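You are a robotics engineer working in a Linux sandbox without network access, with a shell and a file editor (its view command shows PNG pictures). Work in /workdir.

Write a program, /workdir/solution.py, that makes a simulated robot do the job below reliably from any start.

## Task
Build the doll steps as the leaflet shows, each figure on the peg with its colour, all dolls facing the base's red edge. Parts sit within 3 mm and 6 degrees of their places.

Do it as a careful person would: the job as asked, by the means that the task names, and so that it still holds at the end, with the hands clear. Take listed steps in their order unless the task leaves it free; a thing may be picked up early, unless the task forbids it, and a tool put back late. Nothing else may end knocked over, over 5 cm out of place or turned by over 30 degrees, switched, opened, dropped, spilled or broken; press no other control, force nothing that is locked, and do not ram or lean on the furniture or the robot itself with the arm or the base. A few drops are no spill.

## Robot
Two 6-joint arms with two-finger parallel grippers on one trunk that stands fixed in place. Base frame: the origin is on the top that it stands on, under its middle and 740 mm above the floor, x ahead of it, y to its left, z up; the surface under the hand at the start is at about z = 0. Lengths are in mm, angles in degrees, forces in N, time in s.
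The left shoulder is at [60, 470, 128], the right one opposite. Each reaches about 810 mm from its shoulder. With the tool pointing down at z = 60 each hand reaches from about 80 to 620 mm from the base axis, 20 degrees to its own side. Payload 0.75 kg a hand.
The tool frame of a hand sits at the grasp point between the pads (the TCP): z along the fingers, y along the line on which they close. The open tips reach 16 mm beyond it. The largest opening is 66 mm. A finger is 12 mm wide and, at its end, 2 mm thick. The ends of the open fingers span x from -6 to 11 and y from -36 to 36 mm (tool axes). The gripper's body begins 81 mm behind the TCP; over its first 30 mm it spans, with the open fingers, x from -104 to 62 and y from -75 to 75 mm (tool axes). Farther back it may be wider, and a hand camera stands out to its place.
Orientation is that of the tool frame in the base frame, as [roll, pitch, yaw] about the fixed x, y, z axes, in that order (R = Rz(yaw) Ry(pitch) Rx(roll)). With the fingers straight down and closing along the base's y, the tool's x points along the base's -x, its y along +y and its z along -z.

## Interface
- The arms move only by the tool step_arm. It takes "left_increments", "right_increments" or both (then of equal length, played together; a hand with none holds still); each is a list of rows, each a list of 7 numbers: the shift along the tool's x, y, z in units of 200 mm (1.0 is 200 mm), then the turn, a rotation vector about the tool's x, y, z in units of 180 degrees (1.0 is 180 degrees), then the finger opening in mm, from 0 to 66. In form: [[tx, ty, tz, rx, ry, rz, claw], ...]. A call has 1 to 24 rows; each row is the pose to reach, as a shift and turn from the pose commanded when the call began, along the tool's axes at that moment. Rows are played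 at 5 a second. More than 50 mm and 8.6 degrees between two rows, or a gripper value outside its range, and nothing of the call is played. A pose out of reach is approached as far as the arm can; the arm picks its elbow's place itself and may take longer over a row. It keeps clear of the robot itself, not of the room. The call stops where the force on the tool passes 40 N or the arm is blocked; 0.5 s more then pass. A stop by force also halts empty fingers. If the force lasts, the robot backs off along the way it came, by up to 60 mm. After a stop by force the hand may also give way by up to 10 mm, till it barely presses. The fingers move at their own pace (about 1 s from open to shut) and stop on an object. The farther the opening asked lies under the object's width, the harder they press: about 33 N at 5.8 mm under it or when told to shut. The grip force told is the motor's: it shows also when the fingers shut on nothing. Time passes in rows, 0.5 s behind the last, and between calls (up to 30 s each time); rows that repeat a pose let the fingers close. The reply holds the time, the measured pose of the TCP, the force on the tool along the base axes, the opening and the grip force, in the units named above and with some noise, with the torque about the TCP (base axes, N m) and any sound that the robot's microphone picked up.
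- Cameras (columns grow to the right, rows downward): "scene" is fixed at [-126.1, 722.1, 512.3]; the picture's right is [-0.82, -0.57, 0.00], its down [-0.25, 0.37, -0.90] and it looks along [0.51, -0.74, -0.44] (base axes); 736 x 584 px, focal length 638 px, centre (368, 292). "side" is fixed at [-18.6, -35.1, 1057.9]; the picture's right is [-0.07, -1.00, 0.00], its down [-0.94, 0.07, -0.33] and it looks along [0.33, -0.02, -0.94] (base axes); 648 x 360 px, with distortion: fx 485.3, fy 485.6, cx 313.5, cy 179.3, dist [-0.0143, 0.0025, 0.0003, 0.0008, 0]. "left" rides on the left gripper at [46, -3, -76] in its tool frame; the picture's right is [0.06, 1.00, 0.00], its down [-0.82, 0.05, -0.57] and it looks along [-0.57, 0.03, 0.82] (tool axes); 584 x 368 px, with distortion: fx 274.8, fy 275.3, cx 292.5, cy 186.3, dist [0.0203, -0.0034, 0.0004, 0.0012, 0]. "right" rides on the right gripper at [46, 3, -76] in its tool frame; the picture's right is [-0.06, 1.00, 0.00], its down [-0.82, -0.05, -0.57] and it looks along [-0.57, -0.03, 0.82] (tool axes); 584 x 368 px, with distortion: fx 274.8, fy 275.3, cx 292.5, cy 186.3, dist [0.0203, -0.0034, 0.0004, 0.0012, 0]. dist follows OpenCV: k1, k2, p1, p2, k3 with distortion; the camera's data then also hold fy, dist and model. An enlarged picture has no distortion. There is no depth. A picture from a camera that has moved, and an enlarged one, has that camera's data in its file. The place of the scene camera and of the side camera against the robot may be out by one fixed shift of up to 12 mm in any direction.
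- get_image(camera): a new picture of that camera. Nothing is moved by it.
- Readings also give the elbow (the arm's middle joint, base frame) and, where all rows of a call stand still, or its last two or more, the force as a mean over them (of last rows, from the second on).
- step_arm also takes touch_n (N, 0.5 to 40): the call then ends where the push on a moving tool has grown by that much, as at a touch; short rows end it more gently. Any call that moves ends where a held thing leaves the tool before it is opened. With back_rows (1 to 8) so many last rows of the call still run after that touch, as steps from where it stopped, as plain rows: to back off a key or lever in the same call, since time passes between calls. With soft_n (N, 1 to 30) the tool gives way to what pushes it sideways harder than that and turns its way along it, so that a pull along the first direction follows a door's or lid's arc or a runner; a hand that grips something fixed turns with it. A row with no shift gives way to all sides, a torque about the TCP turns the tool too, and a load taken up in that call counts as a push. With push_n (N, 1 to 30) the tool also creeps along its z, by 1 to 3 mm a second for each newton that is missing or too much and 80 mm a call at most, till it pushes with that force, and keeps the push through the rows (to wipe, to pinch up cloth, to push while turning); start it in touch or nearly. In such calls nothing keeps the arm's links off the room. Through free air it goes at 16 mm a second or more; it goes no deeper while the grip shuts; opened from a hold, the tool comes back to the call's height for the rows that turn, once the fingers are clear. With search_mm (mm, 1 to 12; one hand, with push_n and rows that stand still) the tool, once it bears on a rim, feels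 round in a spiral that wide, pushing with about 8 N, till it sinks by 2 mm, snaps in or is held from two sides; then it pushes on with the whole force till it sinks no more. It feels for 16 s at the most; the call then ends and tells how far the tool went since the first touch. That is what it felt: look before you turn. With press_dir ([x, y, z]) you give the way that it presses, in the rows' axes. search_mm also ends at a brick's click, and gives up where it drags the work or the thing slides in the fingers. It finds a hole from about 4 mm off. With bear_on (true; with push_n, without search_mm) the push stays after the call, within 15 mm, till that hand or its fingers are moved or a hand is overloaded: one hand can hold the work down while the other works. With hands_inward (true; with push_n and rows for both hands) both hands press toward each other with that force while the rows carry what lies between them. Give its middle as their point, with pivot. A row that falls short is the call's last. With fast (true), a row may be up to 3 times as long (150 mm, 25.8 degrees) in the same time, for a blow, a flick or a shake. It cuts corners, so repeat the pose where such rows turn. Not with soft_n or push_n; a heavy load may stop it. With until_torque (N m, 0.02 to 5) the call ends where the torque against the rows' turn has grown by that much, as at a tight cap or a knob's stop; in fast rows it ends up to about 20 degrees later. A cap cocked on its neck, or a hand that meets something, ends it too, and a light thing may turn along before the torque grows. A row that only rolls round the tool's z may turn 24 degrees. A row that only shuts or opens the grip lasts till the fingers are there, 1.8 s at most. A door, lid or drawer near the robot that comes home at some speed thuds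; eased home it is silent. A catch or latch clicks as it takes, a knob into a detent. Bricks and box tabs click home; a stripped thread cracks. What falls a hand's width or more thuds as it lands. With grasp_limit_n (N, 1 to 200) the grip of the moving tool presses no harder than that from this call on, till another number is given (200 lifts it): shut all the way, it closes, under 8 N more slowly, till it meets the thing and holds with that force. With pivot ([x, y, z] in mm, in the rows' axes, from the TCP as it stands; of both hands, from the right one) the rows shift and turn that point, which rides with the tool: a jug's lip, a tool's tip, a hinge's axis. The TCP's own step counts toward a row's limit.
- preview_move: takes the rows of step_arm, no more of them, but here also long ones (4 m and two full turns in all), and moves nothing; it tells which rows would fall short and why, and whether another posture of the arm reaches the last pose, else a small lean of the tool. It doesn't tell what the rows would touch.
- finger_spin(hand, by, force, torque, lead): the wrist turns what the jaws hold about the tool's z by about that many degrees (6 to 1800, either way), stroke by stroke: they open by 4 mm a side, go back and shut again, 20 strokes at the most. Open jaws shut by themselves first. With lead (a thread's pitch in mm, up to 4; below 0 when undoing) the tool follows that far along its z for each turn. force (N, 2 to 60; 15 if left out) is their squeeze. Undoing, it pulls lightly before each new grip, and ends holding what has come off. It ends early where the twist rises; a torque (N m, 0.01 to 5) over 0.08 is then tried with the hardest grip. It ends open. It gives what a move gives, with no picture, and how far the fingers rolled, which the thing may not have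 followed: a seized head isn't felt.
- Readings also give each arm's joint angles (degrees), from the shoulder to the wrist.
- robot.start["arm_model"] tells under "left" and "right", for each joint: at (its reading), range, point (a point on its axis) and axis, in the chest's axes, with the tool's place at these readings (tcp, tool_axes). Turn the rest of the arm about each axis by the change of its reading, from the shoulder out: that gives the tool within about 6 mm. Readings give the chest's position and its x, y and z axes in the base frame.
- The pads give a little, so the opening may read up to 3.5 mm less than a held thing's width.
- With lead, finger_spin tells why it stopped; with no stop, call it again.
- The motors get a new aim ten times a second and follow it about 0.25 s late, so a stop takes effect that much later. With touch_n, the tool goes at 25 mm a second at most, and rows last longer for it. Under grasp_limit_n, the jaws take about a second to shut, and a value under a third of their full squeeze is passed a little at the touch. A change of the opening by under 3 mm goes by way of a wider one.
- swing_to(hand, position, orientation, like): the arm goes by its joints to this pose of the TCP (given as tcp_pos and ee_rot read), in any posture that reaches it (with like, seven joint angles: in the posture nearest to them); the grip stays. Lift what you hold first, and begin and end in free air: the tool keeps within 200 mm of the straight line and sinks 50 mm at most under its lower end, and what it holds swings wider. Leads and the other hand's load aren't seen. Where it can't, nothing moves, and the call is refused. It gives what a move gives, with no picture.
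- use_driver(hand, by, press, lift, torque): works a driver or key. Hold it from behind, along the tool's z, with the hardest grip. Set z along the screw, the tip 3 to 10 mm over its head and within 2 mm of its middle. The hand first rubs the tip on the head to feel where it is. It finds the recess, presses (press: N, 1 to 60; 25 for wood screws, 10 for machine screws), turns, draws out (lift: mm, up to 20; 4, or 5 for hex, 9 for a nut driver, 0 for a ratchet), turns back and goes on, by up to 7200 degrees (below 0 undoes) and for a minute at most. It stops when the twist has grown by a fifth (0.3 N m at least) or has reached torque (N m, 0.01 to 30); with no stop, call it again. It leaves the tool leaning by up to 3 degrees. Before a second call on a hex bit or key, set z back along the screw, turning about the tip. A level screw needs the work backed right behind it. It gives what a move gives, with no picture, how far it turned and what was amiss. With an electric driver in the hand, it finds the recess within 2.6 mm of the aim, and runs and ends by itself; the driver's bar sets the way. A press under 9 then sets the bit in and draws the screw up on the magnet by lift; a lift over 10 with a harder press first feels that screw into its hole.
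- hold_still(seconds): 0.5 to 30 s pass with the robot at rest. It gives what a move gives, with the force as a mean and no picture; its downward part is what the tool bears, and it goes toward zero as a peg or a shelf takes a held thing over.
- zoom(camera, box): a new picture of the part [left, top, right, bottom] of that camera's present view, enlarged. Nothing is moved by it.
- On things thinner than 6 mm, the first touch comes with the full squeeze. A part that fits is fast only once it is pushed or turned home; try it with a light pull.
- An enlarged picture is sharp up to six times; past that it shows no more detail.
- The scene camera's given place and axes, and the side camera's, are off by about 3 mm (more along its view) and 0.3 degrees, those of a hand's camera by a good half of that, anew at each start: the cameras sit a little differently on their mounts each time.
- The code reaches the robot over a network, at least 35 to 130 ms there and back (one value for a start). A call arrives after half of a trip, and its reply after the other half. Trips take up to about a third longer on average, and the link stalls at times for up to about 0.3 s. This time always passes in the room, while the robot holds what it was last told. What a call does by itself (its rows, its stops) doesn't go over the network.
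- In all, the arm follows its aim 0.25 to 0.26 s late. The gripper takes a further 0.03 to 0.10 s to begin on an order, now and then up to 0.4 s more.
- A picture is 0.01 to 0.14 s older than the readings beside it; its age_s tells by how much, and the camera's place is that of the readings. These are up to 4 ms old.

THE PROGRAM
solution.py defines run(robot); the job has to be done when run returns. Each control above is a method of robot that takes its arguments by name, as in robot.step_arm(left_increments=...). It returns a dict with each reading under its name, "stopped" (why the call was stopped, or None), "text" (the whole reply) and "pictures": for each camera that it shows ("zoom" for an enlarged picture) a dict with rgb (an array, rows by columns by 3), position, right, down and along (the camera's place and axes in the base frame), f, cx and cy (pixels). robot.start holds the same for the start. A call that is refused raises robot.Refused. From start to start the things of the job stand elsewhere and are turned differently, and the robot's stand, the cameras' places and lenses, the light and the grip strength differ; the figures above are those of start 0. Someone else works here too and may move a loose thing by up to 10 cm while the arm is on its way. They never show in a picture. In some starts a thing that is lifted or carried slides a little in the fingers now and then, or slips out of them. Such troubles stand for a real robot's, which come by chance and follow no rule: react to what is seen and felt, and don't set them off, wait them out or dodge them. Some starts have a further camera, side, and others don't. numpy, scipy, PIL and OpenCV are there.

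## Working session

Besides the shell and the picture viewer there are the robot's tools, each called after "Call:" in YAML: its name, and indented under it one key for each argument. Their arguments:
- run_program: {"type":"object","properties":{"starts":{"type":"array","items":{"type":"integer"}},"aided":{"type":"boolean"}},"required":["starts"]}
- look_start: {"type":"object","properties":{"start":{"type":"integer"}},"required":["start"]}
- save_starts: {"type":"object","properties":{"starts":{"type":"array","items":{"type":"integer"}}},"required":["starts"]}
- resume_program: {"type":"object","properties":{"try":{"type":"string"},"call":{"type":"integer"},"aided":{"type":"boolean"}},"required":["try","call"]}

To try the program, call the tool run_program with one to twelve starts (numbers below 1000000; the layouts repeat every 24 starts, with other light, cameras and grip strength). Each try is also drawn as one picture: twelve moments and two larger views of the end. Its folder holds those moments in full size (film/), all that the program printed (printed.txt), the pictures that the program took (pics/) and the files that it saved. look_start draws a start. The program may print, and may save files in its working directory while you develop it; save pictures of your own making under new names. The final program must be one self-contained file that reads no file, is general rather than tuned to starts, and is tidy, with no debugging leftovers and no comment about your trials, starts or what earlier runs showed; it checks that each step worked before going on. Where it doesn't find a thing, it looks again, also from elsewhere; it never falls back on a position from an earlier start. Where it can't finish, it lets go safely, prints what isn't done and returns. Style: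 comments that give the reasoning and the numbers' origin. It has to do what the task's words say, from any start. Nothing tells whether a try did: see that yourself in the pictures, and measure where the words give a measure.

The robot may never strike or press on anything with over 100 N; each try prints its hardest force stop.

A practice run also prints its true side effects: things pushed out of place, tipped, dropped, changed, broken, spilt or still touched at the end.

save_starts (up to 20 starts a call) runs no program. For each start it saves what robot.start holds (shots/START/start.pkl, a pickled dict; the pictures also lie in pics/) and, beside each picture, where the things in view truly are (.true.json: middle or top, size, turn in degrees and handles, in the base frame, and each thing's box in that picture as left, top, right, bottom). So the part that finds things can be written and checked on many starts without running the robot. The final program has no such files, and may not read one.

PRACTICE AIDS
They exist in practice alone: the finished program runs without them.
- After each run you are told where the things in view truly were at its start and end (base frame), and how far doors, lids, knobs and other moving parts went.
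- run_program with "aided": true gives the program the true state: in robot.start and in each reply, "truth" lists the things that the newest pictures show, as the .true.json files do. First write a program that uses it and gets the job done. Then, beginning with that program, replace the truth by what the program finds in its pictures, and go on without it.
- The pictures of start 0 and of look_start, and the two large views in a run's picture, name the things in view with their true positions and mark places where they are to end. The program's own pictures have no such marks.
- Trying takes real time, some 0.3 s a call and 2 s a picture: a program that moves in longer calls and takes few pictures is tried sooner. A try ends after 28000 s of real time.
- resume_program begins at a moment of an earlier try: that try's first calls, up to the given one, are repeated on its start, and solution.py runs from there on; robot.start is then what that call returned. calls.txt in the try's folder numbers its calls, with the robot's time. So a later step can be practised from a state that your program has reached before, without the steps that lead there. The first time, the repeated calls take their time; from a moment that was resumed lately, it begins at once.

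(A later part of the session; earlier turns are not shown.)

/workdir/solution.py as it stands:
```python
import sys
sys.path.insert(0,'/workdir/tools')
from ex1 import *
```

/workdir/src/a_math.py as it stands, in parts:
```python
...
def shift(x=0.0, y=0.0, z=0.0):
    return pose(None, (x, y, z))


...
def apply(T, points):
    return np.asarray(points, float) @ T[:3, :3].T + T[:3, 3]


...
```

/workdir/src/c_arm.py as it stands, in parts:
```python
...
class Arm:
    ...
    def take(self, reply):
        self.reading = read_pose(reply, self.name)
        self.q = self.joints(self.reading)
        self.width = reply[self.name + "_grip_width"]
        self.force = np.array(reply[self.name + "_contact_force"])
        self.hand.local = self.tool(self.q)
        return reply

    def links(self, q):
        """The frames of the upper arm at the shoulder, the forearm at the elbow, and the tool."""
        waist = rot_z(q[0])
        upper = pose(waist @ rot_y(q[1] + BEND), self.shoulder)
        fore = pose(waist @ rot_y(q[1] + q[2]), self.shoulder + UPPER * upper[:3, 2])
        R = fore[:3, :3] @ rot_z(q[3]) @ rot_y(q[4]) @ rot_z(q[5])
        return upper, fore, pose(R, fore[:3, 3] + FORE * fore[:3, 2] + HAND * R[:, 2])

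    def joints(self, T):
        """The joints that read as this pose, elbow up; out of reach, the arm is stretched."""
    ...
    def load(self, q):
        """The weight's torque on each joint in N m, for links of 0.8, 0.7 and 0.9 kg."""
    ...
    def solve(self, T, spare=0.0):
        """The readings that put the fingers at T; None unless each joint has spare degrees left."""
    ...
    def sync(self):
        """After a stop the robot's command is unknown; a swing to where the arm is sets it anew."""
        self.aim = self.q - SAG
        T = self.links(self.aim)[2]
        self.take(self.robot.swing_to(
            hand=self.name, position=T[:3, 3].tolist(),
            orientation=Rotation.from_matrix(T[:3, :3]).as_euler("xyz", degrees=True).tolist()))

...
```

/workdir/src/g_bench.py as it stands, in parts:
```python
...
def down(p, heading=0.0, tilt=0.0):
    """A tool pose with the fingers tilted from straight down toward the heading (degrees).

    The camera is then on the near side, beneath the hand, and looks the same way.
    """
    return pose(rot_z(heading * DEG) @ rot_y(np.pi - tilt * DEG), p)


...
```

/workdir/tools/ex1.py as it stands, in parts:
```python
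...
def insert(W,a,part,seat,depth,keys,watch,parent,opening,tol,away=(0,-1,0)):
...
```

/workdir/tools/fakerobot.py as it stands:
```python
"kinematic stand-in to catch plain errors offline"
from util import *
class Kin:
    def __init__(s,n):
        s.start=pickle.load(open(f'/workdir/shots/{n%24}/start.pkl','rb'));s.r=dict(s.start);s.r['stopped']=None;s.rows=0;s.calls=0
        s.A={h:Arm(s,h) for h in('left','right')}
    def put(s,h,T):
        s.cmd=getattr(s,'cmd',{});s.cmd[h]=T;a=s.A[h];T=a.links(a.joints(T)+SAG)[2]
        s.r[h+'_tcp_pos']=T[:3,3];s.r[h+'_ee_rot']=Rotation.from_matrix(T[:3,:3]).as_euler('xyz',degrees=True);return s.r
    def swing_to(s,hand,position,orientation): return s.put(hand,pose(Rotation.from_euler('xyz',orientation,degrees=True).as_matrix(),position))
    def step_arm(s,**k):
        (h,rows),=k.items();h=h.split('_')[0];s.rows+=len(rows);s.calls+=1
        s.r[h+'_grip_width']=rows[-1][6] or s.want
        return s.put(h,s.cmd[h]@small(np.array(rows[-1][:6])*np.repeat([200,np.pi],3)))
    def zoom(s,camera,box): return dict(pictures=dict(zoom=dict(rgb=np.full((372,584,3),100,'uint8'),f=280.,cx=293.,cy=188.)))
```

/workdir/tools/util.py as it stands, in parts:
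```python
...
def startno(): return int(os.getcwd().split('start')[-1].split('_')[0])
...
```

View /workdir/start0/pics/000_scene.png

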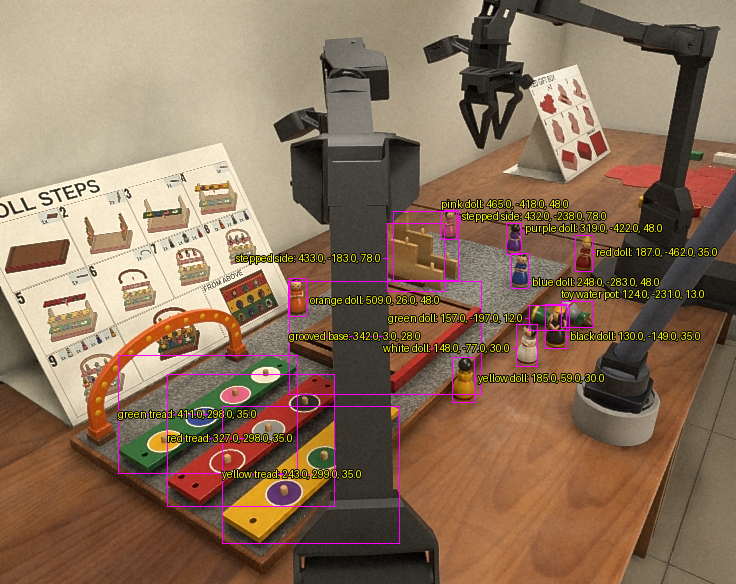

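View /workdir/start0/pics/000_side.png

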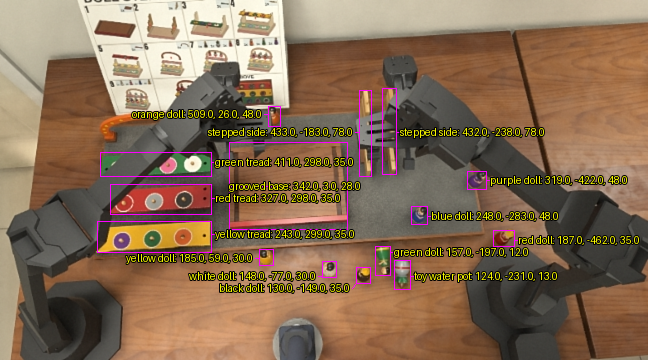

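```bash
cd /workdir; cat tools/xp.py | head -70; python3 -c "
import pickle
L=pickle.load(open('runs/007_start4/log.pkl','rb'));print(len(L));print(L[5] if not isinstance(L[5],dict) else {k:(v if not hasattr(v,'shape') or v.size<20 else v.shape) for k,v in L[5].items()})
import collections
print(collections.Counter(l['tag'] if isinstance(l,dict) else l[0] for l in L))"; grep -E "settle|down|err" runs/012_start22/trace.txt | head -70
```

```text
"helpers for experiments"
import os,time
from util import *
from f_eyes import *
def down(p,yaw=0,tilt=0,tdir=None):
    tdir=yaw if tdir is None else tdir
    return pose(rot_z(tdir*DEG)@rot_y(-tilt*DEG)@rot_z((yaw-tdir)*DEG)@rot_y(np.pi),p)
SAG=np.array([0,.65,.5,0,0,0])*DEG
def jmove(a,q,grip=None,mm=40,deg=7.5,**o):
    q0=a.aim;ts=np.linspace(0,1,41);Ts=[a.links(q0+(q-q0)*t)[2] for t in ts]
    c=np.r_[0,np.cumsum([max(np.array(gap(A,B))/[mm,deg]) for A,B in zip(Ts,Ts[1:])])];n=int(c[-1])+1
    s=a.play([q0+(q-q0)*np.interp(c[-1]*(k+1)/n,c,ts) for k in range(n)],grip,**o)
    if s: print('stopped',s)
    return s
def go(a,T,grip=None,**o):
    q=a.solve(T);assert q is not None,(T,a.joints(T)/DEG)
    return jmove(a,q-SAG,grip,**o)
def line(a,T,grip=None,mm=20,deg=6,fix=0,**o):
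    A=a.true(a.aim+SAG);n=int(max(np.array(gap(A,T))/[mm,deg]))+1
    s=a.play([a.solve(between(A,T,(k+1)/n))-SAG for k in range(n)],grip,**o)
    if s: print('stopped',s)
    for _ in range(fix): a.play([a.aim+.8*(a.solve(T)-a.q)])
    return s
def shot(a,box=(0,0,584,368),cam=None):
    r=a.robot.zoom(camera=cam or a.name,box=list(box));p=r['pictures']['zoom']
    return dict(hand=a.name,p=p,r={k:v for k,v in r.items() if k not in('pictures','text')},aim=a.aim.copy(),q=a.q.copy(),errors=a.errors.copy())
def startno(): return int(os.getcwd().split('start')[-1].split('_')[0])
def truth_of(n):
    import json,glob
    T={}
    for f in glob.glob(f'/workdir/shots/{n%24}/pics/*.true.json'):
        for t in json.load(open(f))['things']: T[t['name'],tuple(t['centre'])]=t
    return list(T.values())
def kit_bodies(n):
    B={};k=0
    for t in truth_of(n):
        x,y,z=t['centre'];T=flat(x,y,t['foot_top_z'][0],t['yaw']*DEG);nm=t['name']
        if nm=='grooved base': B['base']=Body('base',base_shape(),T)
        elif nm=='stepped side': k+=1;B['side%d'%k]=Body('side%d'%k,side_shape(),T)
        elif nm in TREADS: B[nm]=Body(nm,tread_shape(*TREADS[nm]),T)
    a=B['green tread'].T[:2,3];b=(B['side1'].T[:2,3]+B['side2'].T[:2,3])/2
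    yaw=np.arctan2(*(b-a)[::-1])-np.arctan2(92-66,212.5+295);K=flat(*a,0,yaw)@shift(295,-66,0)
    return Body('tray',tray_shape(),K),B
def setup(robot,n):
    L,R=Arm(robot,'left'),Arm(robot,'right');L.sync();R.sync();E=Eyes(robot,[L,R]);E.tray,B=kit_bodies(n)
    return L,R,E,B
def calib(E,B,a,views):
    for p,yaw,tilt,tdir in views:
        go(a,down(p,yaw,tilt,tdir));v=E.snap(a);t0=a.tool
        f=E.locate([v],[(b,spread([1.5,1.5,0],[0,0,.7])) for b in B.values()])
        for k in f.T:
            if f.seen[k]>30 and f.support[k]>.5: B[k].T=f.T[k]
        print(a.name,'cal %.2f'%f.found,np.round(gap(t0,f.tool),1))
CR=[([300,-60,220],50,0,50),([300,-130,200],0,10,0),([380,-150,200],90,10,60),([300,-80,180],100,25,30),([330,-60,170],20,25,90)]
CL=[([260,260,220],0,0,0),([300,200,180],-50,15,-50),([330,330,170],-90,10,-30),([300,150,170],-20,25,-90),([300,250,170],40,15,0)]
def dollpos(n,name):
    t=[t for t in truth_of(n) if name in t['name'] and ('doll' in t['name'] or 'pot' in t['name'])][0]
    return np.array([*t['centre'][:2],t['foot_top_z'][0]]),t['yaw']
def boxat(E,a,P,mm):
    X=apply(inv(a.tool@small(a.errors[6:12])@E.mount[a]),P);u=274.8*X[:2]/X[2]+[292.5,186.3];h=274.8*mm/X[2]/2
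    return [max(u[0]-h*1.57,0),max(u[1]-h,0),min(u[0]+h*1.57,584),min(u[1]+h,368)]
def live(robot,a,name):
    r=robot.zoom(camera=a.name,box=[0,0,584,368]);T=r['truth'];T=T['things'] if isinstance(T,dict) else T
    t=[t for t in T if name in t['name']]
    return t[0] if t else None
157
(4, array([ 1.01238843,  0.1728057 ,  1.58279529, -0.0732383 ,  0.94770061,
        0.17034327]), array([ 1.01018697,  0.18644958,  1.58895296, -0.07044437,  0.94689025,
        0.16826689]), array([1.4, 2.1, 0.5]))
Counter({4: 24, 3: 24, 0: 24, 1: 24, 2: 24, 'up': 3, 190: 3, 185: 3, 180: 3, 175: 3, 170: 3, 165: 3, 160: 3, 155: 3, 150: 3, 145: 3, 'hold': 3, 'go': 1})
 132 err [ 3.26 -0.92 30.03] [-1.52 -0.42 -0.07]
 136 err [ 0.57 -0.41 14.56] [-0.68 -0.34  0.21]
 138 settle [ 1.23  0.92 -0.09] 0.07 [-0.04  1.45  1.22  0.05 -0.15  0.2   0.25 -0.35]
 140 settle [-0.9   1.32 -0.14] -0.04 [ 0.07  1.45  0.86  0.17 -0.15  0.42  0.25 -0.35]
 143 settle [-0.6  -0.07 -1.02] 0.30 [ 0.1   1.45  0.71 -0.01 -0.15  0.6   0.25 -0.35]
 145 settle [-1.2  -1.17 -2.54] -0.73 [ 0.15  1.45  1.01  0.44 -0.15  0.68  0.25 -0.35]
 148 settle [-0.11 -0.08 -0.31] 0.52 [ 0.15  1.45  0.89  0.13 -0.15  0.77  0.25 -0.35]
 150 settle [-0.3  -0.26  0.33] -0.50 [ 0.05  1.45  0.65  0.19 -0.15  0.84  0.25 -0.35]
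 152 err [-0.14 -0.31 13.15] [-1.17  0.39 -0.13]
 155 settle [-1.29 -0.45  0.33] -0.15 [ 0.2   1.45  0.86  0.47 -0.15  0.68  0.25 -0.35]
 157 settle [ 2.07 -0.6   0.62] 0.26 [-0.08  1.45  0.96 -0.02 -0.15  0.56  0.25 -0.35]
 159 settle [-0.26  0.39  1.32] -0.38 [-0.14  1.45  0.69  0.06 -0.15  0.57  0.25 -0.35]
 162 settle [-1.75  0.01  0.53] -0.24 [ 0.03  1.45  0.53  0.34 -0.15  0.58  0.25 -0.35]
 165 settle [-1.08 -0.18  0.43] 0.68 [ 0.1   1.45  0.73  0.02 -0.15  0.42  0.25 -0.35]
 167 settle [-0.1  -0.19 -0.07] -0.38 [-0.01  1.45  0.73  0.03 -0.15  0.42  0.25 -0.35]
 169 err [ 0.   -0.28 12.99] [-1.61  0.84 -0.16]
 172 settle [-0.49  0.24  0.1 ] 0.10 [ 0.01  1.45  0.67 -0.01 -0.15  0.44  0.25 -0.35]
 174 settle [-0.69 -0.32 -0.17] -0.10 [ 0.07  1.45  0.73  0.1  -0.15  0.42  0.25 -0.35]
 176 settle [-1.46 -0.91 -1.11] -0.31 [ 0.08  1.45  0.82  0.2  -0.15  0.46  0.25 -0.35]
 178 settle [0.62 0.17 0.27] 0.45 [-0.01  1.45  0.51 -0.19 -0.15  0.59  0.25 -0.35]
 180 settle [-0.91 -0.66 -1.21] -0.26 [ 0.06  1.45  0.55  0.01 -0.15  0.68  0.25 -0.35]
 183 settle [-1.47 -1.53 -1.31] -0.56 [ 0.1   1.45  0.8   0.32 -0.15  0.64  0.25 -0.35]
 185 err [-0.84 -1.66 11.34] [-2.45  1.32 -0.36]
 190 down 6 [-0.06 -0.19  7.04] [-2.72  1.05  0.24] [-2.  -5.8 -1.2]
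 192 err [ 0.54 -0.11  7.81] [-2.45  0.86 -0.2 ]
 196 down -2 [0.39 0.56 4.69] [-2.65  0.86 -0.2 ] [-3.2 -6.7  3.9]
 199 err [0.81 0.84 4.24] [-1.75  0.49 -0.31]
 206 err [-2.6  -0.75 13.52] [-0.21  0.77  0.64]
 209 settle [-0.65 -0.02  0.69] 0.08 [ 0.23  1.45  0.79  0.45 -0.15  0.57  0.25 -0.35]
 211 settle [1.68 0.28 0.85] 0.14 [ 0.02  1.45  0.89  0.15 -0.15  0.45  0.25 -0.35]
 214 settle [-1.35  0.25  0.26] 0.29 [ 0.09  1.45  0.87  0.01 -0.15  0.43  0.25 -0.35]
 216 settle [-0.82 -0.69 -0.32] -0.38 [ 0.1   1.45  0.77  0.18 -0.15  0.49  0.25 -0.35]
 218 settle [-0.1  -0.63  0.17] 0.47 [ 0.1   1.45  0.81 -0.09 -0.15  0.44  0.25 -0.35]
 220 settle [-1.48 -0.19 -0.47] -0.68 [ 0.2   1.45  0.87  0.37 -0.15  0.44  0.25 -0.35]
 223 err [-1.39 -1.11 12.36] [-0.56  1.34 -0.26]
 225 settle [ 1.35 -0.3  -1.02] 0.42 [-0.01  1.45  0.83 -0.13 -0.15  0.57  0.25 -0.35]
 228 settle [-1.12  0.64 -0.8 ] -0.22 [ 0.12  1.45  0.66  0.14 -0.15  0.75  0.25 -0.35]
 229 settle [ 1.18 -1.04 -0.69] -0.25 [-0.06  1.45  0.41  0.01 -0.15  0.93  0.25 -0.35]
 231 settle [-0.44 -1.09 -0.61] -0.29 [-0.13  1.45  0.62  0.06 -0.15  0.86  0.25 -0.35]
 232 settle [-0.45 -0.79  0.29] -0.27 [-0.12  1.45  0.66  0.19 -0.15  0.79  0.25 -0.35]
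 234 settle [-0.65 -0.29  0.54] 0.24 [-0.05  1.45  0.85  0.15 -0.15  0.62  0.25 -0.35]
 237 err [-0.45 -0.57 13.6 ] [-0.86  1.5   0.14]
 240 settle [-0.98  0.29  0.93] -0.09 [ 0.08  1.45  0.57  0.31 -0.15  0.67  0.25 -0.35]
 242 settle [-0.61 -0.72  0.26] 0.02 [ 0.13  1.45  0.28  0.32 -0.15  0.77  0.25 -0.35]
 244 settle [ 0.11 -1.6   0.51] 0.30 [ 0.1   1.45  0.32  0.11 -0.15  0.67  0.25 -0.35]
 246 settle [-0.37 -1.69 -0.79] 0.38 [ 0.04  1.45  0.62 -0.22 -0.15  0.56  0.25 -0.35]
 248 settle [-1.75 -0.84 -0.62] -0.87 [ 0.21  1.45  0.95  0.28 -0.15  0.42  0.25 -0.35]
 250 settle [ 2.06 -0.73 -0.13] 0.10 [ 0.01  1.45  1.05  0.03 -0.15  0.39  0.25 -0.35]
 252 err [ 2.4   0.37 13.28] [-1.54  0.79  0.14]
 254 down 6 [ 0.74  2.04 11.21] [-1.37  0.96 -0.31] [-1.3 -4.5  2.4]
 257 err [ 0.58  2.89 10.63] [-0.27  1.06 -0.75]
 265 err [-1.31 -0.01 16.33] [0.32 0.21 0.05]
 267 settle [-1.21  1.79  0.49] 0.07 [ 0.06  1.45  0.59 -0.03 -0.15  0.6   0.25 -0.35]
 270 settle [-0.9  -1.03 -2.25] -0.19 [ 0.1   1.45  0.74  0.11 -0.15  0.73  0.25 -0.35]
 271 settle [-0.94 -0.88 -2.58] -0.54 [ 0.15  1.45  1.13  0.47 -0.15  0.77  0.25 -0.35]
 272 settle [0.67 1.01 0.59] 0.59 [ 0.1   1.45  0.79  0.09 -0.15  0.91  0.25 -0.35]
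 274 settle [-0.19 -0.21 -1.21] -0.52 [ 0.12  1.45  0.72  0.39 -0.15  1.06  0.25 -0.35]
 275 settle [ 0.26 -0.44  0.53] 0.58 [ 0.08  1.45  0.42 -0.02 -0.15  1.16  0.25 -0.35]
 277 err [ 0.02 -0.24 13.5 ] [-0.49  0.42  0.3 ]
 280 settle [-0.16 -0.63  0.66] -0.45 [ 0.05  1.45  0.46  0.17 -0.15  1.06  0.25 -0.35]
 283 settle [-0.57 -0.87  2.45] 0.34 [ 0.04  1.45  0.24 -0.09 -0.15  0.89  0.25 -0.35]
 284 settle [-0.81 -1.96  0.56] 0.06 [-0.02  1.45  0.38 -0.26 -0.15  0.72  0.25 -0.35]
 286 settle [-0.94 -1.3  -0.52] -0.99 [ 0.01  1.45  0.8   0.24 -0.15  0.53  0.25 -0.35]
 287 settle [-0.03  0.15 -0.13] 0.62 [ 0.03  1.45  0.44 -0.11 -0.15  0.73  0.25 -0.35]
 289 settle [-0.79 -0.02 -0.59] -0.46 [-0.01  1.45  0.33  0.04 -0.15  0.84  0.25 -0.35]
 291 err [-0.5  -0.28 12.15] [-1.56  0.83 -0.26]
 294 settle [-1.63 -0.94 -0.97] 0.37 [ 0.11  1.45  0.3  -0.06 -0.15  0.93  0.25 -0.35]
 296 settle [-0.81 -1.55 -0.76] -0.35 [ 0.13  1.45  0.71  0.15 -0.15  0.76  0.25 -0.35]
 298 settle [ 0.73 -1.55  0.45] -0.52 [-0.    1.45  0.77  0.26 -0.15  0.66  0.25 -0.35]
 300 settle [-0.36  1.01  1.02] 0.63 [ 0.07  1.45  0.34 -0.03 -0.15  0.79  0.25 -0.35]
```

```bash
cd /workdir; export OMP_NUM_THREADS=1; python3 -c "
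import pickle,numpy as np,cv2
np.set_printoptions(precision=2,suppress=True,linewidth=220)
for s in (4,7):
  try: L=pickle.load(open(f'runs/007_start{s}/log.pkl','rb'))
  except Exception as e: print(e);continue
  for j in (0,1,2,3,4):
    A=np.array([l[1] for l in L if l[0]==j])*180/np.pi;Q=np.array([l[2] for l in L if l[0]==j])*180/np.pi
    if not len(A): continue
    print(s,j,'aim',A[:,j]-A[0,j]);print('    q  ',Q[:,j]-A[0,j]);print('   others range',np.ptp(Q,axis=0))
"; ls runs/007_start4; sed -n 1,40p runs/007_start4/calls.txt | cut -c1-250
```

```text
4 0 aim [ 0.    0.15  0.3   0.45  0.6   0.75  0.9   1.05  0.9   0.75  0.6   0.45  0.3   0.15  0.   -0.15 -0.3  -0.45 -0.6  -0.75 -0.6  -0.45 -0.3  -0.15]
    q   [ 0.06  0.19  0.21  0.32  0.49  0.56  0.81  0.83  0.83  0.82  0.78  0.6   0.52  0.37  0.14 -0.08 -0.07 -0.18 -0.36 -0.57 -0.59 -0.46 -0.24 -0.13]
   others range [1.42 0.11 0.3  0.77 0.47 0.76]
4 1 aim [ 0.    0.15  0.3   0.45  0.6   0.75  0.9   1.05  0.9   0.75  0.6   0.45  0.3   0.15  0.   -0.15 -0.3  -0.45 -0.6  -0.75 -0.6  -0.45 -0.3  -0.15]
    q   [0.62 0.55 0.55 0.66 0.75 0.95 1.09 1.1  1.09 1.09 1.12 1.13 1.13 1.14 1.14 1.14 1.11 1.07 1.08 0.85 0.66 0.67 0.66 0.64]
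   others range [0.11 0.6  0.38 0.43 0.74 0.39]
4 2 aim [ 0.    0.15  0.3   0.45  0.6   0.75  0.9   1.05  0.9   0.75  0.6   0.45  0.3   0.15  0.   -0.15 -0.3  -0.45 -0.6  -0.75 -0.6  -0.45 -0.3  -0.15]
    q   [0.6  0.82 0.88 1.13 1.17 1.3  1.46 1.51 1.56 1.54 1.53 1.38 1.33 1.27 0.99 0.67 0.63 0.57 0.59 0.24 0.25 0.26 0.27 0.31]
   others range [0.11 0.1  1.32 0.31 0.81 0.28]
4 3 aim [ 0.    0.15  0.3   0.45  0.6   0.75  0.9   1.05  0.9   0.75  0.6   0.45  0.3   0.15  0.   -0.15 -0.3  -0.45 -0.6  -0.75 -0.6  -0.45 -0.3  -0.15]
    q   [-0.39  0.21  0.14  0.21  0.2   0.8   0.8   0.77  0.77  0.79  0.79  0.43  0.43  0.44 -0.04 -0.03 -0.03 -0.5  -0.5  -0.5  -0.5  -0.5  -0.56 -0.56]
   others range [0.04 0.1  0.25 1.36 0.33 0.28]
4 4 aim [ 0.    0.15  0.3   0.45  0.6   0.75  0.9   1.05  0.9   0.75  0.6   0.45  0.3   0.15  0.   -0.15 -0.3  -0.45 -0.6  -0.75 -0.6  -0.45 -0.3  -0.15]
    q   [-0.1   0.46  0.43  0.41  0.55  0.54  1.05  1.07  1.07  1.09  0.99  1.01  0.9   0.63  0.6   0.63 -0.14 -0.13 -0.65 -0.52 -0.52 -0.55 -0.57 -0.  ]
   others range [0.2  0.1  0.13 0.65 1.74 0.4 ]
[Errno 2] No such file or directory: 'runs/007_start7/log.pkl'
calls.txt
film
film.png
log.pkl
pics
printed.txt
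solution.py
1 0.8 s swing_to
2 1.6 s swing_to
3 3.9 s step_arm
4 6.2 s step_arm
5 7.0 s step_arm
6 7.8 s step_arm
7 8.6 s step_arm
8 9.4 s step_arm
9 10.2 s step_arm
10 11.0 s step_arm
11 11.8 s step_arm
12 12.6 s step_arm
13 13.3 s step_arm
14 14.2 s step_arm
15 14.9 s step_arm
16 15.8 s step_arm
17 16.6 s step_arm
18 17.5 s step_arm
19 18.3 s step_arm
20 19.1 s step_arm
21 19.9 s step_arm
22 20.7 s step_arm
23 21.6 s step_arm
24 22.4 s step_arm
25 23.2 s step_arm
26 24.0 s step_arm
27 24.8 s step_arm
28 25.6 s step_arm
29 26.4 s step_arm
30 27.2 s step_arm
31 28.0 s step_arm
32 28.8 s step_arm
33 29.6 s step_arm
34 30.4 s step_arm
35 31.2 s step_arm
36 32.0 s step_arm
37 32.8 s step_arm
38 33.6 s step_arm
39 34.4 s step_arm
40 35.2 s step_arm
```

```bash
cd /workdir; export OMP_NUM_THREADS=1; python3 -c "
import pickle,numpy as np,cv2
np.set_printoptions(precision=2,suppress=True,linewidth=250)
L=pickle.load(open(f'runs/007_start4/log.pkl','rb'))
for j in (0,1,2):
    A=np.array([l[1] for l in L if l[0]==j])*180/np.pi;Q=np.array([l[2] for l in L if l[0]==j])*180/np.pi
    print(j);print((Q-A).T)
for l in L:
  if l[0] not in (0,1,2,3,4): print(l[0],(l[2]-l[1])*180/np.pi,l[3])
" | head -70; cat runs/007_start4/solution.py | head -40
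```

```text
0
[[ 0.06  0.04 -0.09 -0.13 -0.11 -0.19 -0.09 -0.22 -0.07  0.07  0.18  0.15  0.22  0.22  0.14  0.07  0.23  0.27  0.24  0.18  0.01 -0.01  0.06  0.02]
 [ 0.68  0.73  0.69  0.67  0.66  0.66  0.66  0.66  0.7   0.71  0.71  0.68  0.72  0.66  0.69  0.75  0.74  0.72  0.71  0.75  0.75  0.74  0.77  0.77]
 [ 0.61  0.52  0.6   0.63  0.63  0.63  0.6   0.58  0.52  0.44  0.45  0.48  0.43  0.52  0.48  0.39  0.4   0.42  0.38  0.35  0.36  0.35  0.33  0.34]
 [-0.55  0.04  0.   -0.05 -0.09 -0.03 -0.05  0.11  0.21  0.1   0.01 -0.08 -0.14 -0.13 -0.12 -0.06 -0.21 -0.21 -0.28 -0.21 -0.2  -0.27 -0.4  -0.3 ]
 [-0.07  0.29  0.06  0.06  0.08  0.37  0.41  0.4   0.41  0.28  0.09  0.09  0.12 -0.02 -0.01  0.12  0.14  0.15  0.19  0.18  0.18  0.2   0.21  0.18]
 [ 0.44 -0.16  0.06  0.19  0.28  0.04  0.09 -0.08 -0.32  0.1   0.02  0.    0.15  0.09  0.06 -0.26  0.11  0.09  0.06  0.1   0.08  0.24  0.33  0.11]]
1
[[ 0.02  0.07  0.06  0.03  0.01  0.03 -0.02 -0.03 -0.02 -0.02  0.02  0.01 -0.    0.07  0.07  0.04  0.05  0.06  0.05  0.07  0.09  0.07  0.03  0.07]
 [ 0.62  0.4   0.25  0.21  0.15  0.2   0.19  0.05  0.19  0.34  0.52  0.68  0.83  0.99  1.14  1.29  1.41  1.52  1.68  1.6   1.26  1.12  0.96  0.79]
 [ 0.34  0.42  0.43  0.43  0.43  0.46  0.42  0.58  0.64  0.68  0.62  0.58  0.56  0.53  0.52  0.57  0.57  0.64  0.58  0.61  0.67  0.64  0.63  0.72]
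 [-0.3  -0.39 -0.28 -0.24 -0.22 -0.2  -0.04 -0.06 -0.07 -0.03 -0.12 -0.05  0.02 -0.35 -0.35  0.03  0.01 -0.02  0.01 -0.13 -0.25 -0.24 -0.11 -0.22]
 [ 0.18 -0.11  0.06  0.05  0.05  0.02  0.   -0.27 -0.32 -0.16  0.09  0.41  0.42  0.38  0.4   0.2   0.12  0.    0.15  0.06 -0.09 -0.07 -0.18 -0.03]
 [ 0.11  0.21  0.22  0.18  0.15  0.17  0.04  0.05  0.06  0.04  0.13  0.08  0.11  0.31  0.3   0.24  0.26  0.3   0.27  0.26  0.42  0.41  0.29  0.4 ]]
2
[[ 0.07  0.06  0.05  0.06  0.07  0.04  0.04  0.07  0.07  0.07  0.07  0.09  0.15  0.11  0.13  0.1   0.13  0.11  0.11  0.13  0.12  0.13  0.09  0.08]
 [ 0.78  0.78  0.76  0.79  0.77  0.76  0.73  0.75  0.76  0.75  0.75  0.71  0.69  0.7   0.71  0.74  0.74  0.75  0.72  0.77  0.75  0.73  0.73  0.71]
 [ 0.6   0.67  0.58  0.68  0.57  0.55  0.56  0.46  0.66  0.79  0.93  0.93  1.03  1.12  0.99  0.82  0.93  1.02  1.19  0.99  0.85  0.71  0.57  0.46]
 [-0.22 -0.23 -0.17 -0.13 -0.13 -0.1  -0.09 -0.36 -0.32 -0.36 -0.32 -0.32 -0.4  -0.21 -0.23 -0.25 -0.25 -0.18 -0.19 -0.25 -0.25 -0.27 -0.17 -0.17]
 [-0.04 -0.27 -0.31 -0.3  -0.31 -0.35 -0.37 -0.1   0.04 -0.13  0.08  0.26 -0.25 -0.04  0.13  0.44 -0.03  0.01  0.01  0.23  0.24  0.14 -0.08 -0.1 ]
 [ 0.39  0.41  0.27  0.28  0.29  0.25  0.25  0.35  0.33  0.36  0.32  0.33  0.52  0.38  0.38  0.44  0.47  0.32  0.32  0.45  0.44  0.46  0.36  0.36]]
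go [-0.13  0.79 -0.02  0.36  0.63 -0.08] [1.8 3.4 1.6]
up [ 0.15  1.48  1.45 -0.4  -0.41  0.54] [ 0.6  0.3 -2.9]
190 [ 0.1   1.19  0.29 -0.25  0.21  0.34] [2.  3.9 0.8]
185 [ 0.1   1.02  0.29 -0.26  0.09  0.24] [2.2 4.2 1. ]
180 [ 0.12  0.85  0.3  -0.28  0.15  0.27] [1.9 3.3 2.1]
175 [ 0.11  0.65  0.33 -0.17  0.2   0.18] [1.6 4.  1.3]
170 [ 0.06  0.44  0.41 -0.11  0.11  0.19] [0.6 2.5 1.9]
165 [ 0.11  0.25  0.29 -0.18  0.14  0.26] [1.  1.6 2. ]
160 [ 0.08  0.07  0.24 -0.05  0.24  0.15] [1.5 0.6 1.5]
155 [ 0.05  0.06  0.37 -0.1   0.12  0.25] [1.3 0.5 2. ]
150 [ 0.05  0.02  0.5  -0.13 -0.06  0.27] [ 0.7 -0.2  2.3]
145 [ 0.08 -0.01  0.32 -0.14  0.15  0.29] [1.3 0.7 1.8]
hold [ 0.07  0.05  0.39 -0.12  0.12  0.28] [1.3 0.8 2. ]
up [ 0.13  1.42  1.53 -0.35 -0.44  0.41] [ 0.4  0.8 -2.9]
190 [ 0.11  1.17  0.26 -0.22  0.16  0.24] [2.7 3.9 1.6]
185 [ 0.14  0.98  0.3  -0.27  0.11  0.28] [2.4 3.9 1.7]
180 [ 0.1   0.83  0.18 -0.14  0.26  0.17] [1.4 2.2 2.3]
175 [ 0.1   0.69  0.25 -0.16  0.23  0.17] [2.  3.1 0.9]
170 [ 0.1   0.42  0.51 -0.14  0.04  0.25] [1.9 2.5 2.3]
165 [ 0.1   0.25  0.32 -0.11  0.2   0.12] [0.9 1.9 2.6]
160 [ 0.07  0.09  0.27 -0.07  0.09  0.15] [0.  0.8 2.4]
155 [ 0.09  0.11  0.18 -0.08  0.16  0.17] [-0.1  0.7  1.3]
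150 [ 0.04  0.07  0.22  0.02  0.25 -0.03] [-0.3  0.9  2.7]
145 [ 0.08  0.15  0.18 -0.08  0.12  0.16] [0.5 1.1 1.6]
hold [ 0.07  0.23  0.18 -0.06  0.15  0.15] [0.  0.4 2.2]
up [ 0.16  1.38  1.36 -0.38 -0.33  0.44] [ 0.1  0.6 -3.2]
190 [ 0.11  1.12  0.2  -0.22  0.26  0.23] [3.1 4.1 1.6]
185 [ 0.14  1.    0.13 -0.27  0.26  0.28] [2.5 3.9 1.1]
180 [ 0.1   0.83  0.13 -0.14  0.31  0.16] [1.4 3.3 2.3]
175 [ 0.13  0.64  0.23 -0.19  0.21  0.21] [1.4 3.9 2.4]
170 [ 0.12  0.4   0.23 -0.1   0.23  0.14] [0.9 2.7 1.6]
165 [ 0.13  0.2   0.23 -0.21  0.15  0.29] [0.9 0.8 2.5]
160 [ 0.08  0.17  0.05 -0.05  0.33  0.14] [0.5 0.5 1.7]
155 [ 0.06  0.13  0.19 -0.04  0.24  0.12] [1.5 1.1 1.9]
150 [ 0.08  0.16  0.02 -0.04  0.37  0.13] [0.  0.8 2.2]
145 [ 0.05  0.12  0.03 -0.05  0.31  0.11] [-0.6 -0.2  2.8]
hold [ 0.06  0.17  0.07 -0.04  0.32  0.12] [0.8 0.1 1.9]
import sys
sys.path.insert(0,'/workdir/tools')
from xp import *
def run(robot):
    print(os.getcwd())
    L,R=Arm(robot,'left'),Arm(robot,'right');L.sync();R.sync()
    log=[]
    def save(): pickle.dump(log,open('log.pkl','wb'))
    n=len(robot.start['pictures'])
    x=robot.start['left_tcp_pos'][0]
    if abs(x-330.8)<3:   # gripper silhouettes
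        go(R,down([330,-130,150],-90))
        # left camera looks level toward -y
        go(L,down([330,190,240],-90,50))
        for yaw,g in((-90,66),(-90,30),(-90,0),(0,66),(0,30),(90,30),(-45,30),(45,30)):
            go(R,down([330,-130,150],yaw),g);R.play([R.aim]*3)
            log.append(shot(L,(146,60,438,244)));log.append(shot(L));log.append(shot(R))
        go(R,down([330,-130,150],0),66);go(R,down([330,-130,150],0),66)
        save()
    else:                # joint steps
        go(L,down([250,400,280],0))
        rng=np.random.default_rng(0)
        def rec(tag): log.append((tag,R.aim.copy(),R.q.copy(),R.force.copy()))
        go(R,down([330,-60,170],50,25));rec('go')
        for j in (4,3,0,1,2):
            for d in [.15]*8+[-.15]*12+[.15]*4:
                a=R.aim.copy();a[j]+=d*DEG;R.play([a]);rec(j)
        for k in range(3):
            go(R,down([330,-60,200],50,25));rec('up')
            for z in range(190,140,-5):
                line(R,down([330,-60,z],50,25));rec(z)
            R.take(robot.hold_still(seconds=2));rec('hold')
        save()
```

```bash
cd /workdir; cat > tools/ex2.py <<'E'
from util import *
from g_bench import *
S=np.array([0,.58,.42,0,0,0])*DEG; F=np.array([.15,.45,.4,.25,.25,.25])*DEG
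def run(robot):
    n=startno();L,R=Arm(robot,'left'),Arm(robot,'right');L.sync();R.sync();log=[];rng=np.random.default_rng(n)
    def go(a,q): a.play(list(np.linspace(a.aim,q,6)[1:]))
    go(L,L.joints(down((270,430,270))))
    T=down((330,-40,180),60,30);q0=R.joints(T);go(R,q0-S)
    tipl=apply(inv(T),T[:3,3]-[0,0,50]);tip=lambda q:apply(R.links(q)[2],tipl)
    def play(tag,aims):
        R.play(list(aims));log.append((tag,np.array(aims),R.q.copy(),tip(R.q),R.force.copy()))
    mode=n%3
    if mode==0:
        alt=lambda amps,rep=1:[a*(-1)**k*F*np.array([1,1,-1,1,1,-1]) for k,a in enumerate(amps) for _ in range(rep)]
        P={'plain':[], 'side':[4*F,4*F],'slow':[s*F for s in(4,4,3,2.2,1.5,1,.5)],'alt1':alt((5,4.3,3.6,3,2.4,1.8,1.2,.6)),
           'alt2':alt((3,2.4,1.9,1.5,1.1,.7),2),'alt3':alt((3,1.8,1),2),'alt4':alt((4,4,4,4,4,4)),'alt5':alt((2,2,2,2,2,2))}
        for k in range(10):
            for nm,p in P.items():
                d=rng.choice([-1,1],6)*F*rng.uniform(2,5,6)
                play(nm,[q0-S+x for x in [d,d,*p,0*d]])
            pickle.dump(log,open('log.pkl','wb'))
    if mode==1:
        def solve3(q,goal):
            q=q.copy()
            for _ in range(2):
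                J=np.array([tip(q+1e-5*np.eye(6)[j])-tip(q) for j in range(3)]).T/1e-5;q[:3]+=np.linalg.solve(J,goal-tip(q))
            return q
        for k in range(9):
            for nm in('A.5','A.9','C','D'):
                goal=tip(q0)+rng.uniform(-3,3,3);qg=solve3(q0,goal)
                play((nm,-1,goal),[R.joints(shift(0,0,h)@R.links(qg)[2])-S for h in(15,15,8,0)])
                for it in range(8):
                    d=solve3(R.q,goal)-R.q
                    if nm[0]=='A': aim=R.aim+float(nm[1:])*d
                    else:
                        aim=R.q-S
                        for j,tol,f in((0,.04,.12),(1,.15,.4),(2,.08,.3)):
                            if abs(d[j])>tol*DEG:
                                if nm=='C': aim[j]+=d[j]+np.sign(d[j])*f*DEG
                                else: aim[j]=R.aim[j]+.7*d[j]
                    play((nm,it,goal),[aim])
            pickle.dump(log,open('log.pkl','wb'))
    if mode==2:
        for k in range(12):
            play('come',[q0-S+x for x in(-4*F,-4*F,0*F)])
            if k%2: play('mid',[R.q-S])
            for _ in range(6):
                r=R.take(robot.hold_still(seconds=.5));log.append(('hold',R.aim[None],R.q.copy(),tip(R.q),R.force.copy(),r['right_joint angles']))
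            a=R.aim.copy();e=np.eye(6)[1]*DEG
            if k%4<2:
                for s in np.arange(1,9)*.25: play('q1',[a+s*e])
            else:
                for s in(1,2): play('q1b',[a+(s-.5)*e,a+s*e])
            pickle.dump(log,open('log.pkl','wb'))
E
cat > solution.py <<'E'
import sys
sys.path.insert(0,'/workdir/tools')
from ex2 import *
E
mkdir -p /tmp/t_start0 /tmp/t_start4 /tmp/t_start2; for s in 0 4 2; do cd /tmp/t_start$s; OMP_NUM_THREADS=1 python3 -c "
import sys;sys.path.insert(0,'/workdir/tools')
from ex2 import *
from fakerobot import Kin
rb=Kin(startno());rb.hold_still=lambda seconds:rb.r
run(rb);print(rb.rows,rb.calls)"; done
```

```text
738 82
452 326
145 80
```

Call:
run_program:
  starts: [0,4,2]

```text
start 0: the program ran to its end; ended at 198 s after 84 calls; force stops 0; side effects: none; picture: runs/013_start0/film.png
truly, at the start (base frame, mm): grooved base middle [342.0, 3.0, 28.0], turned -90.0 degrees; stepped side middle [433.0, -183.0, 78.0], turned -90.0 degrees; stepped side middle [432.0, -238.0, 78.0], turned -90.0 degrees; green tread middle [411.0, 298.0, 35.0], turned -90.0 degrees; yellow doll middle [185.0, 59.0, 30.0], turned 30.0 degrees; blue doll middle [248.0, -283.0, 48.0], turned -171.0 degrees; pink doll middle [465.0, -418.0, 48.0], turned -117.0 degrees; white doll middle [148.0, -77.0, 30.0], turned 142.0 degrees; yellow tread middle [243.0, 299.0, 35.0], turned -90.0 degrees; purple doll middle [319.0, -422.0, 48.0], turned -26.0 degrees; green doll middle [157.0, -197.0, 12.0], turned 64.0 degrees; orange doll middle [509.0, 26.0, 48.0], turned -141.0 degrees; red tread middle [327.0, 298.0, 35.0], turned -90.0 degrees; red doll middle [187.0, -462.0, 35.0], turned -176.0 degrees; toy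 water pot middle [124.0, -231.0, 13.0], turned -96.0 degrees; black doll middle [130.0, -149.0, 35.0], turned 120.0 degrees
truly, at the end (base frame, mm): grooved base middle [342.0, 3.0, 28.0], turned -90.0 degrees; stepped side middle [433.0, -183.0, 78.0], turned -90.0 degrees; stepped side middle [432.0, -238.0, 78.0], turned -90.0 degrees; green tread middle [411.0, 298.0, 35.0], turned -90.0 degrees; yellow doll middle [185.0, 59.0, 30.0], turned 30.0 degrees; blue doll middle [248.0, -283.0, 48.0], turned -171.0 degrees; white doll middle [148.0, -77.0, 30.0], turned 142.0 degrees; yellow tread middle [243.0, 299.0, 35.0], turned -90.0 degrees; purple doll middle [319.0, -422.0, 48.0], turned -26.0 degrees; green doll middle [157.0, -197.0, 12.0], turned 64.0 degrees; orange doll middle [509.0, 26.0, 48.0], turned -141.0 degrees; red tread middle [327.0, 298.0, 35.0], turned -90.0 degrees; red doll middle [187.0, -462.0, 35.0], turned -176.0 degrees; toy water pot middle [124.0, -231.0, 13.0], turned -96.0 degrees; black doll middle [130.0, -149.0, 35.0], turned 120.0 degrees; orange arch middle [490.0, 297.0, 74.0], turned -90.0 degrees

start 4: the program ran to its end; ended at 290 s after 328 calls; force stops 0; side effects: none; picture: runs/013_start4/film.png
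truly, at the start (base frame, mm): grooved base middle [329.0, 48.0, 28.0], turned -90.0 degrees; stepped side middle [421.0, -137.0, 78.0], turned -90.0 degrees; stepped side middle [421.0, -192.0, 78.0], turned -90.0 degrees; green tread middle [395.0, 343.0, 35.0], turned -90.0 degrees; yellow doll middle [147.0, -8.0, 30.0], turned -164.0 degrees; blue doll middle [492.0, -94.0, 48.0], turned 75.0 degrees; pink doll middle [539.0, -253.0, 30.0], turned 34.0 degrees; white doll middle [133.0, 35.0, 12.0], turned -107.0 degrees; yellow tread middle [227.0, 343.0, 35.0], turned -90.0 degrees; purple doll middle [169.0, -99.0, 30.0], turned -85.0 degrees; green doll middle [382.0, -323.0, 48.0], turned 146.0 degrees; orange doll middle [127.0, 111.0, 12.0], turned -89.0 degrees; red tread middle [311.0, 343.0, 35.0], turned -90.0 degrees; red doll middle [477.0, 32.0, 53.0], turned -104.0 degrees; toy water pot middle [145.0, -257.0, 30.0], turned -15.0 degrees; black doll middle [210.0, -411.0, 35.0], turned -12.0 degrees
truly, at the end (base frame, mm): grooved base middle [329.0, 48.0, 28.0], turned -90.0 degrees; stepped side middle [421.0, -137.0, 78.0], turned -90.0 degrees; stepped side middle [421.0, -192.0, 78.0], turned -90.0 degrees; green tread middle [395.0, 343.0, 35.0], turned -90.0 degrees; yellow doll middle [147.0, -8.0, 30.0], turned -164.0 degrees; blue doll middle [492.0, -94.0, 48.0], turned 75.0 degrees; pink doll middle [539.0, -253.0, 30.0], turned 34.0 degrees; white doll middle [133.0, 35.0, 12.0], turned -107.0 degrees; yellow tread middle [227.0, 343.0, 35.0], turned -90.0 degrees; purple doll middle [169.0, -99.0, 30.0], turned -85.0 degrees; green doll middle [382.0, -323.0, 48.0], turned 146.0 degrees; orange doll middle [127.0, 111.0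, 12.0], turned -89.0 degrees; red tread middle [311.0, 343.0, 35.0], turned -90.0 degrees; red doll middle [477.0, 32.0, 53.0], turned -104.0 degrees; toy water pot middle [145.0, -257.0, 30.0], turned -15.0 degrees; black doll middle [210.0, -411.0, 35.0], turned -12.0 degrees

start 2: the program ran to its end; ended at 153 s after 154 calls; force stops 0; side effects: none; picture: runs/013_start2/film.png
truly, at the start (base frame, mm): grooved base middle [342.0, 64.0, 28.0], turned -91.0 degrees; stepped side middle [431.0, -122.0, 78.0], turned -91.0 degrees; stepped side middle [430.0, -177.0, 78.0], turned -91.0 degrees; green tread middle [413.0, 358.0, 35.0], turned -91.0 degrees; yellow doll middle [204.0, 62.0, 48.0], turned -64.0 degrees; blue doll middle [503.0, 34.0, 48.0], turned 147.0 degrees; pink doll middle [146.0, -49.0, 12.0], turned 75.0 degrees; white doll middle [467.0, -55.0, 48.0], turned 138.0 degrees; yellow tread middle [245.0, 361.0, 35.0], turned -91.0 degrees; purple doll middle [269.0, -132.0, 48.0], turned 72.0 degrees; green doll middle [402.0, -311.0, 48.0], turned -141.0 degrees; orange doll middle [206.0, -244.0, 48.0], turned -8.0 degrees; red tread middle [329.0, 360.0, 35.0], turned -91.0 degrees; red doll middle [162.0, -140.0, 35.0], turned 98.0 degrees; toy water pot middle [152.0, -283.0, 30.0], turned -89.0 degrees; black doll middle [507.0, -229.0, 53.0], turned 158.0 degrees
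truly, at the end (base frame, mm): grooved base middle [342.0, 64.0, 28.0], turned -91.0 degrees; stepped side middle [431.0, -122.0, 78.0], turned -91.0 degrees; stepped side middle [430.0, -177.0, 78.0], turned -91.0 degrees; green tread middle [413.0, 358.0, 35.0], turned -91.0 degrees; yellow doll middle [204.0, 62.0, 48.0], turned -64.0 degrees; blue doll middle [503.0, 34.0, 48.0], turned 147.0 degrees; pink doll middle [146.0, -49.0, 12.0], turned 75.0 degrees; white doll middle [467.0, -55.0, 48.0], turned 138.0 degrees; yellow tread middle [245.0, 361.0, 35.0], turned -91.0 degrees; purple doll middle [269.0, -132.0, 48.0], turned 72.0 degrees; green doll middle [402.0, -311.0, 48.0], turned -141.0 degrees; orange doll middle [206.0, -244.0, 48.0], turned -8.0 degrees; red tread middle [329.0, 360.0, 35.0], turned -91.0 degrees; red doll middle [162.0, -140.0, 35.0], turned 98.0 degrees; toy water pot middle [152.0, -283.0, 30.0], turned -89.0 degrees; black doll middle [507.0, -229.0, 53.0], turned 158.0 degrees
```

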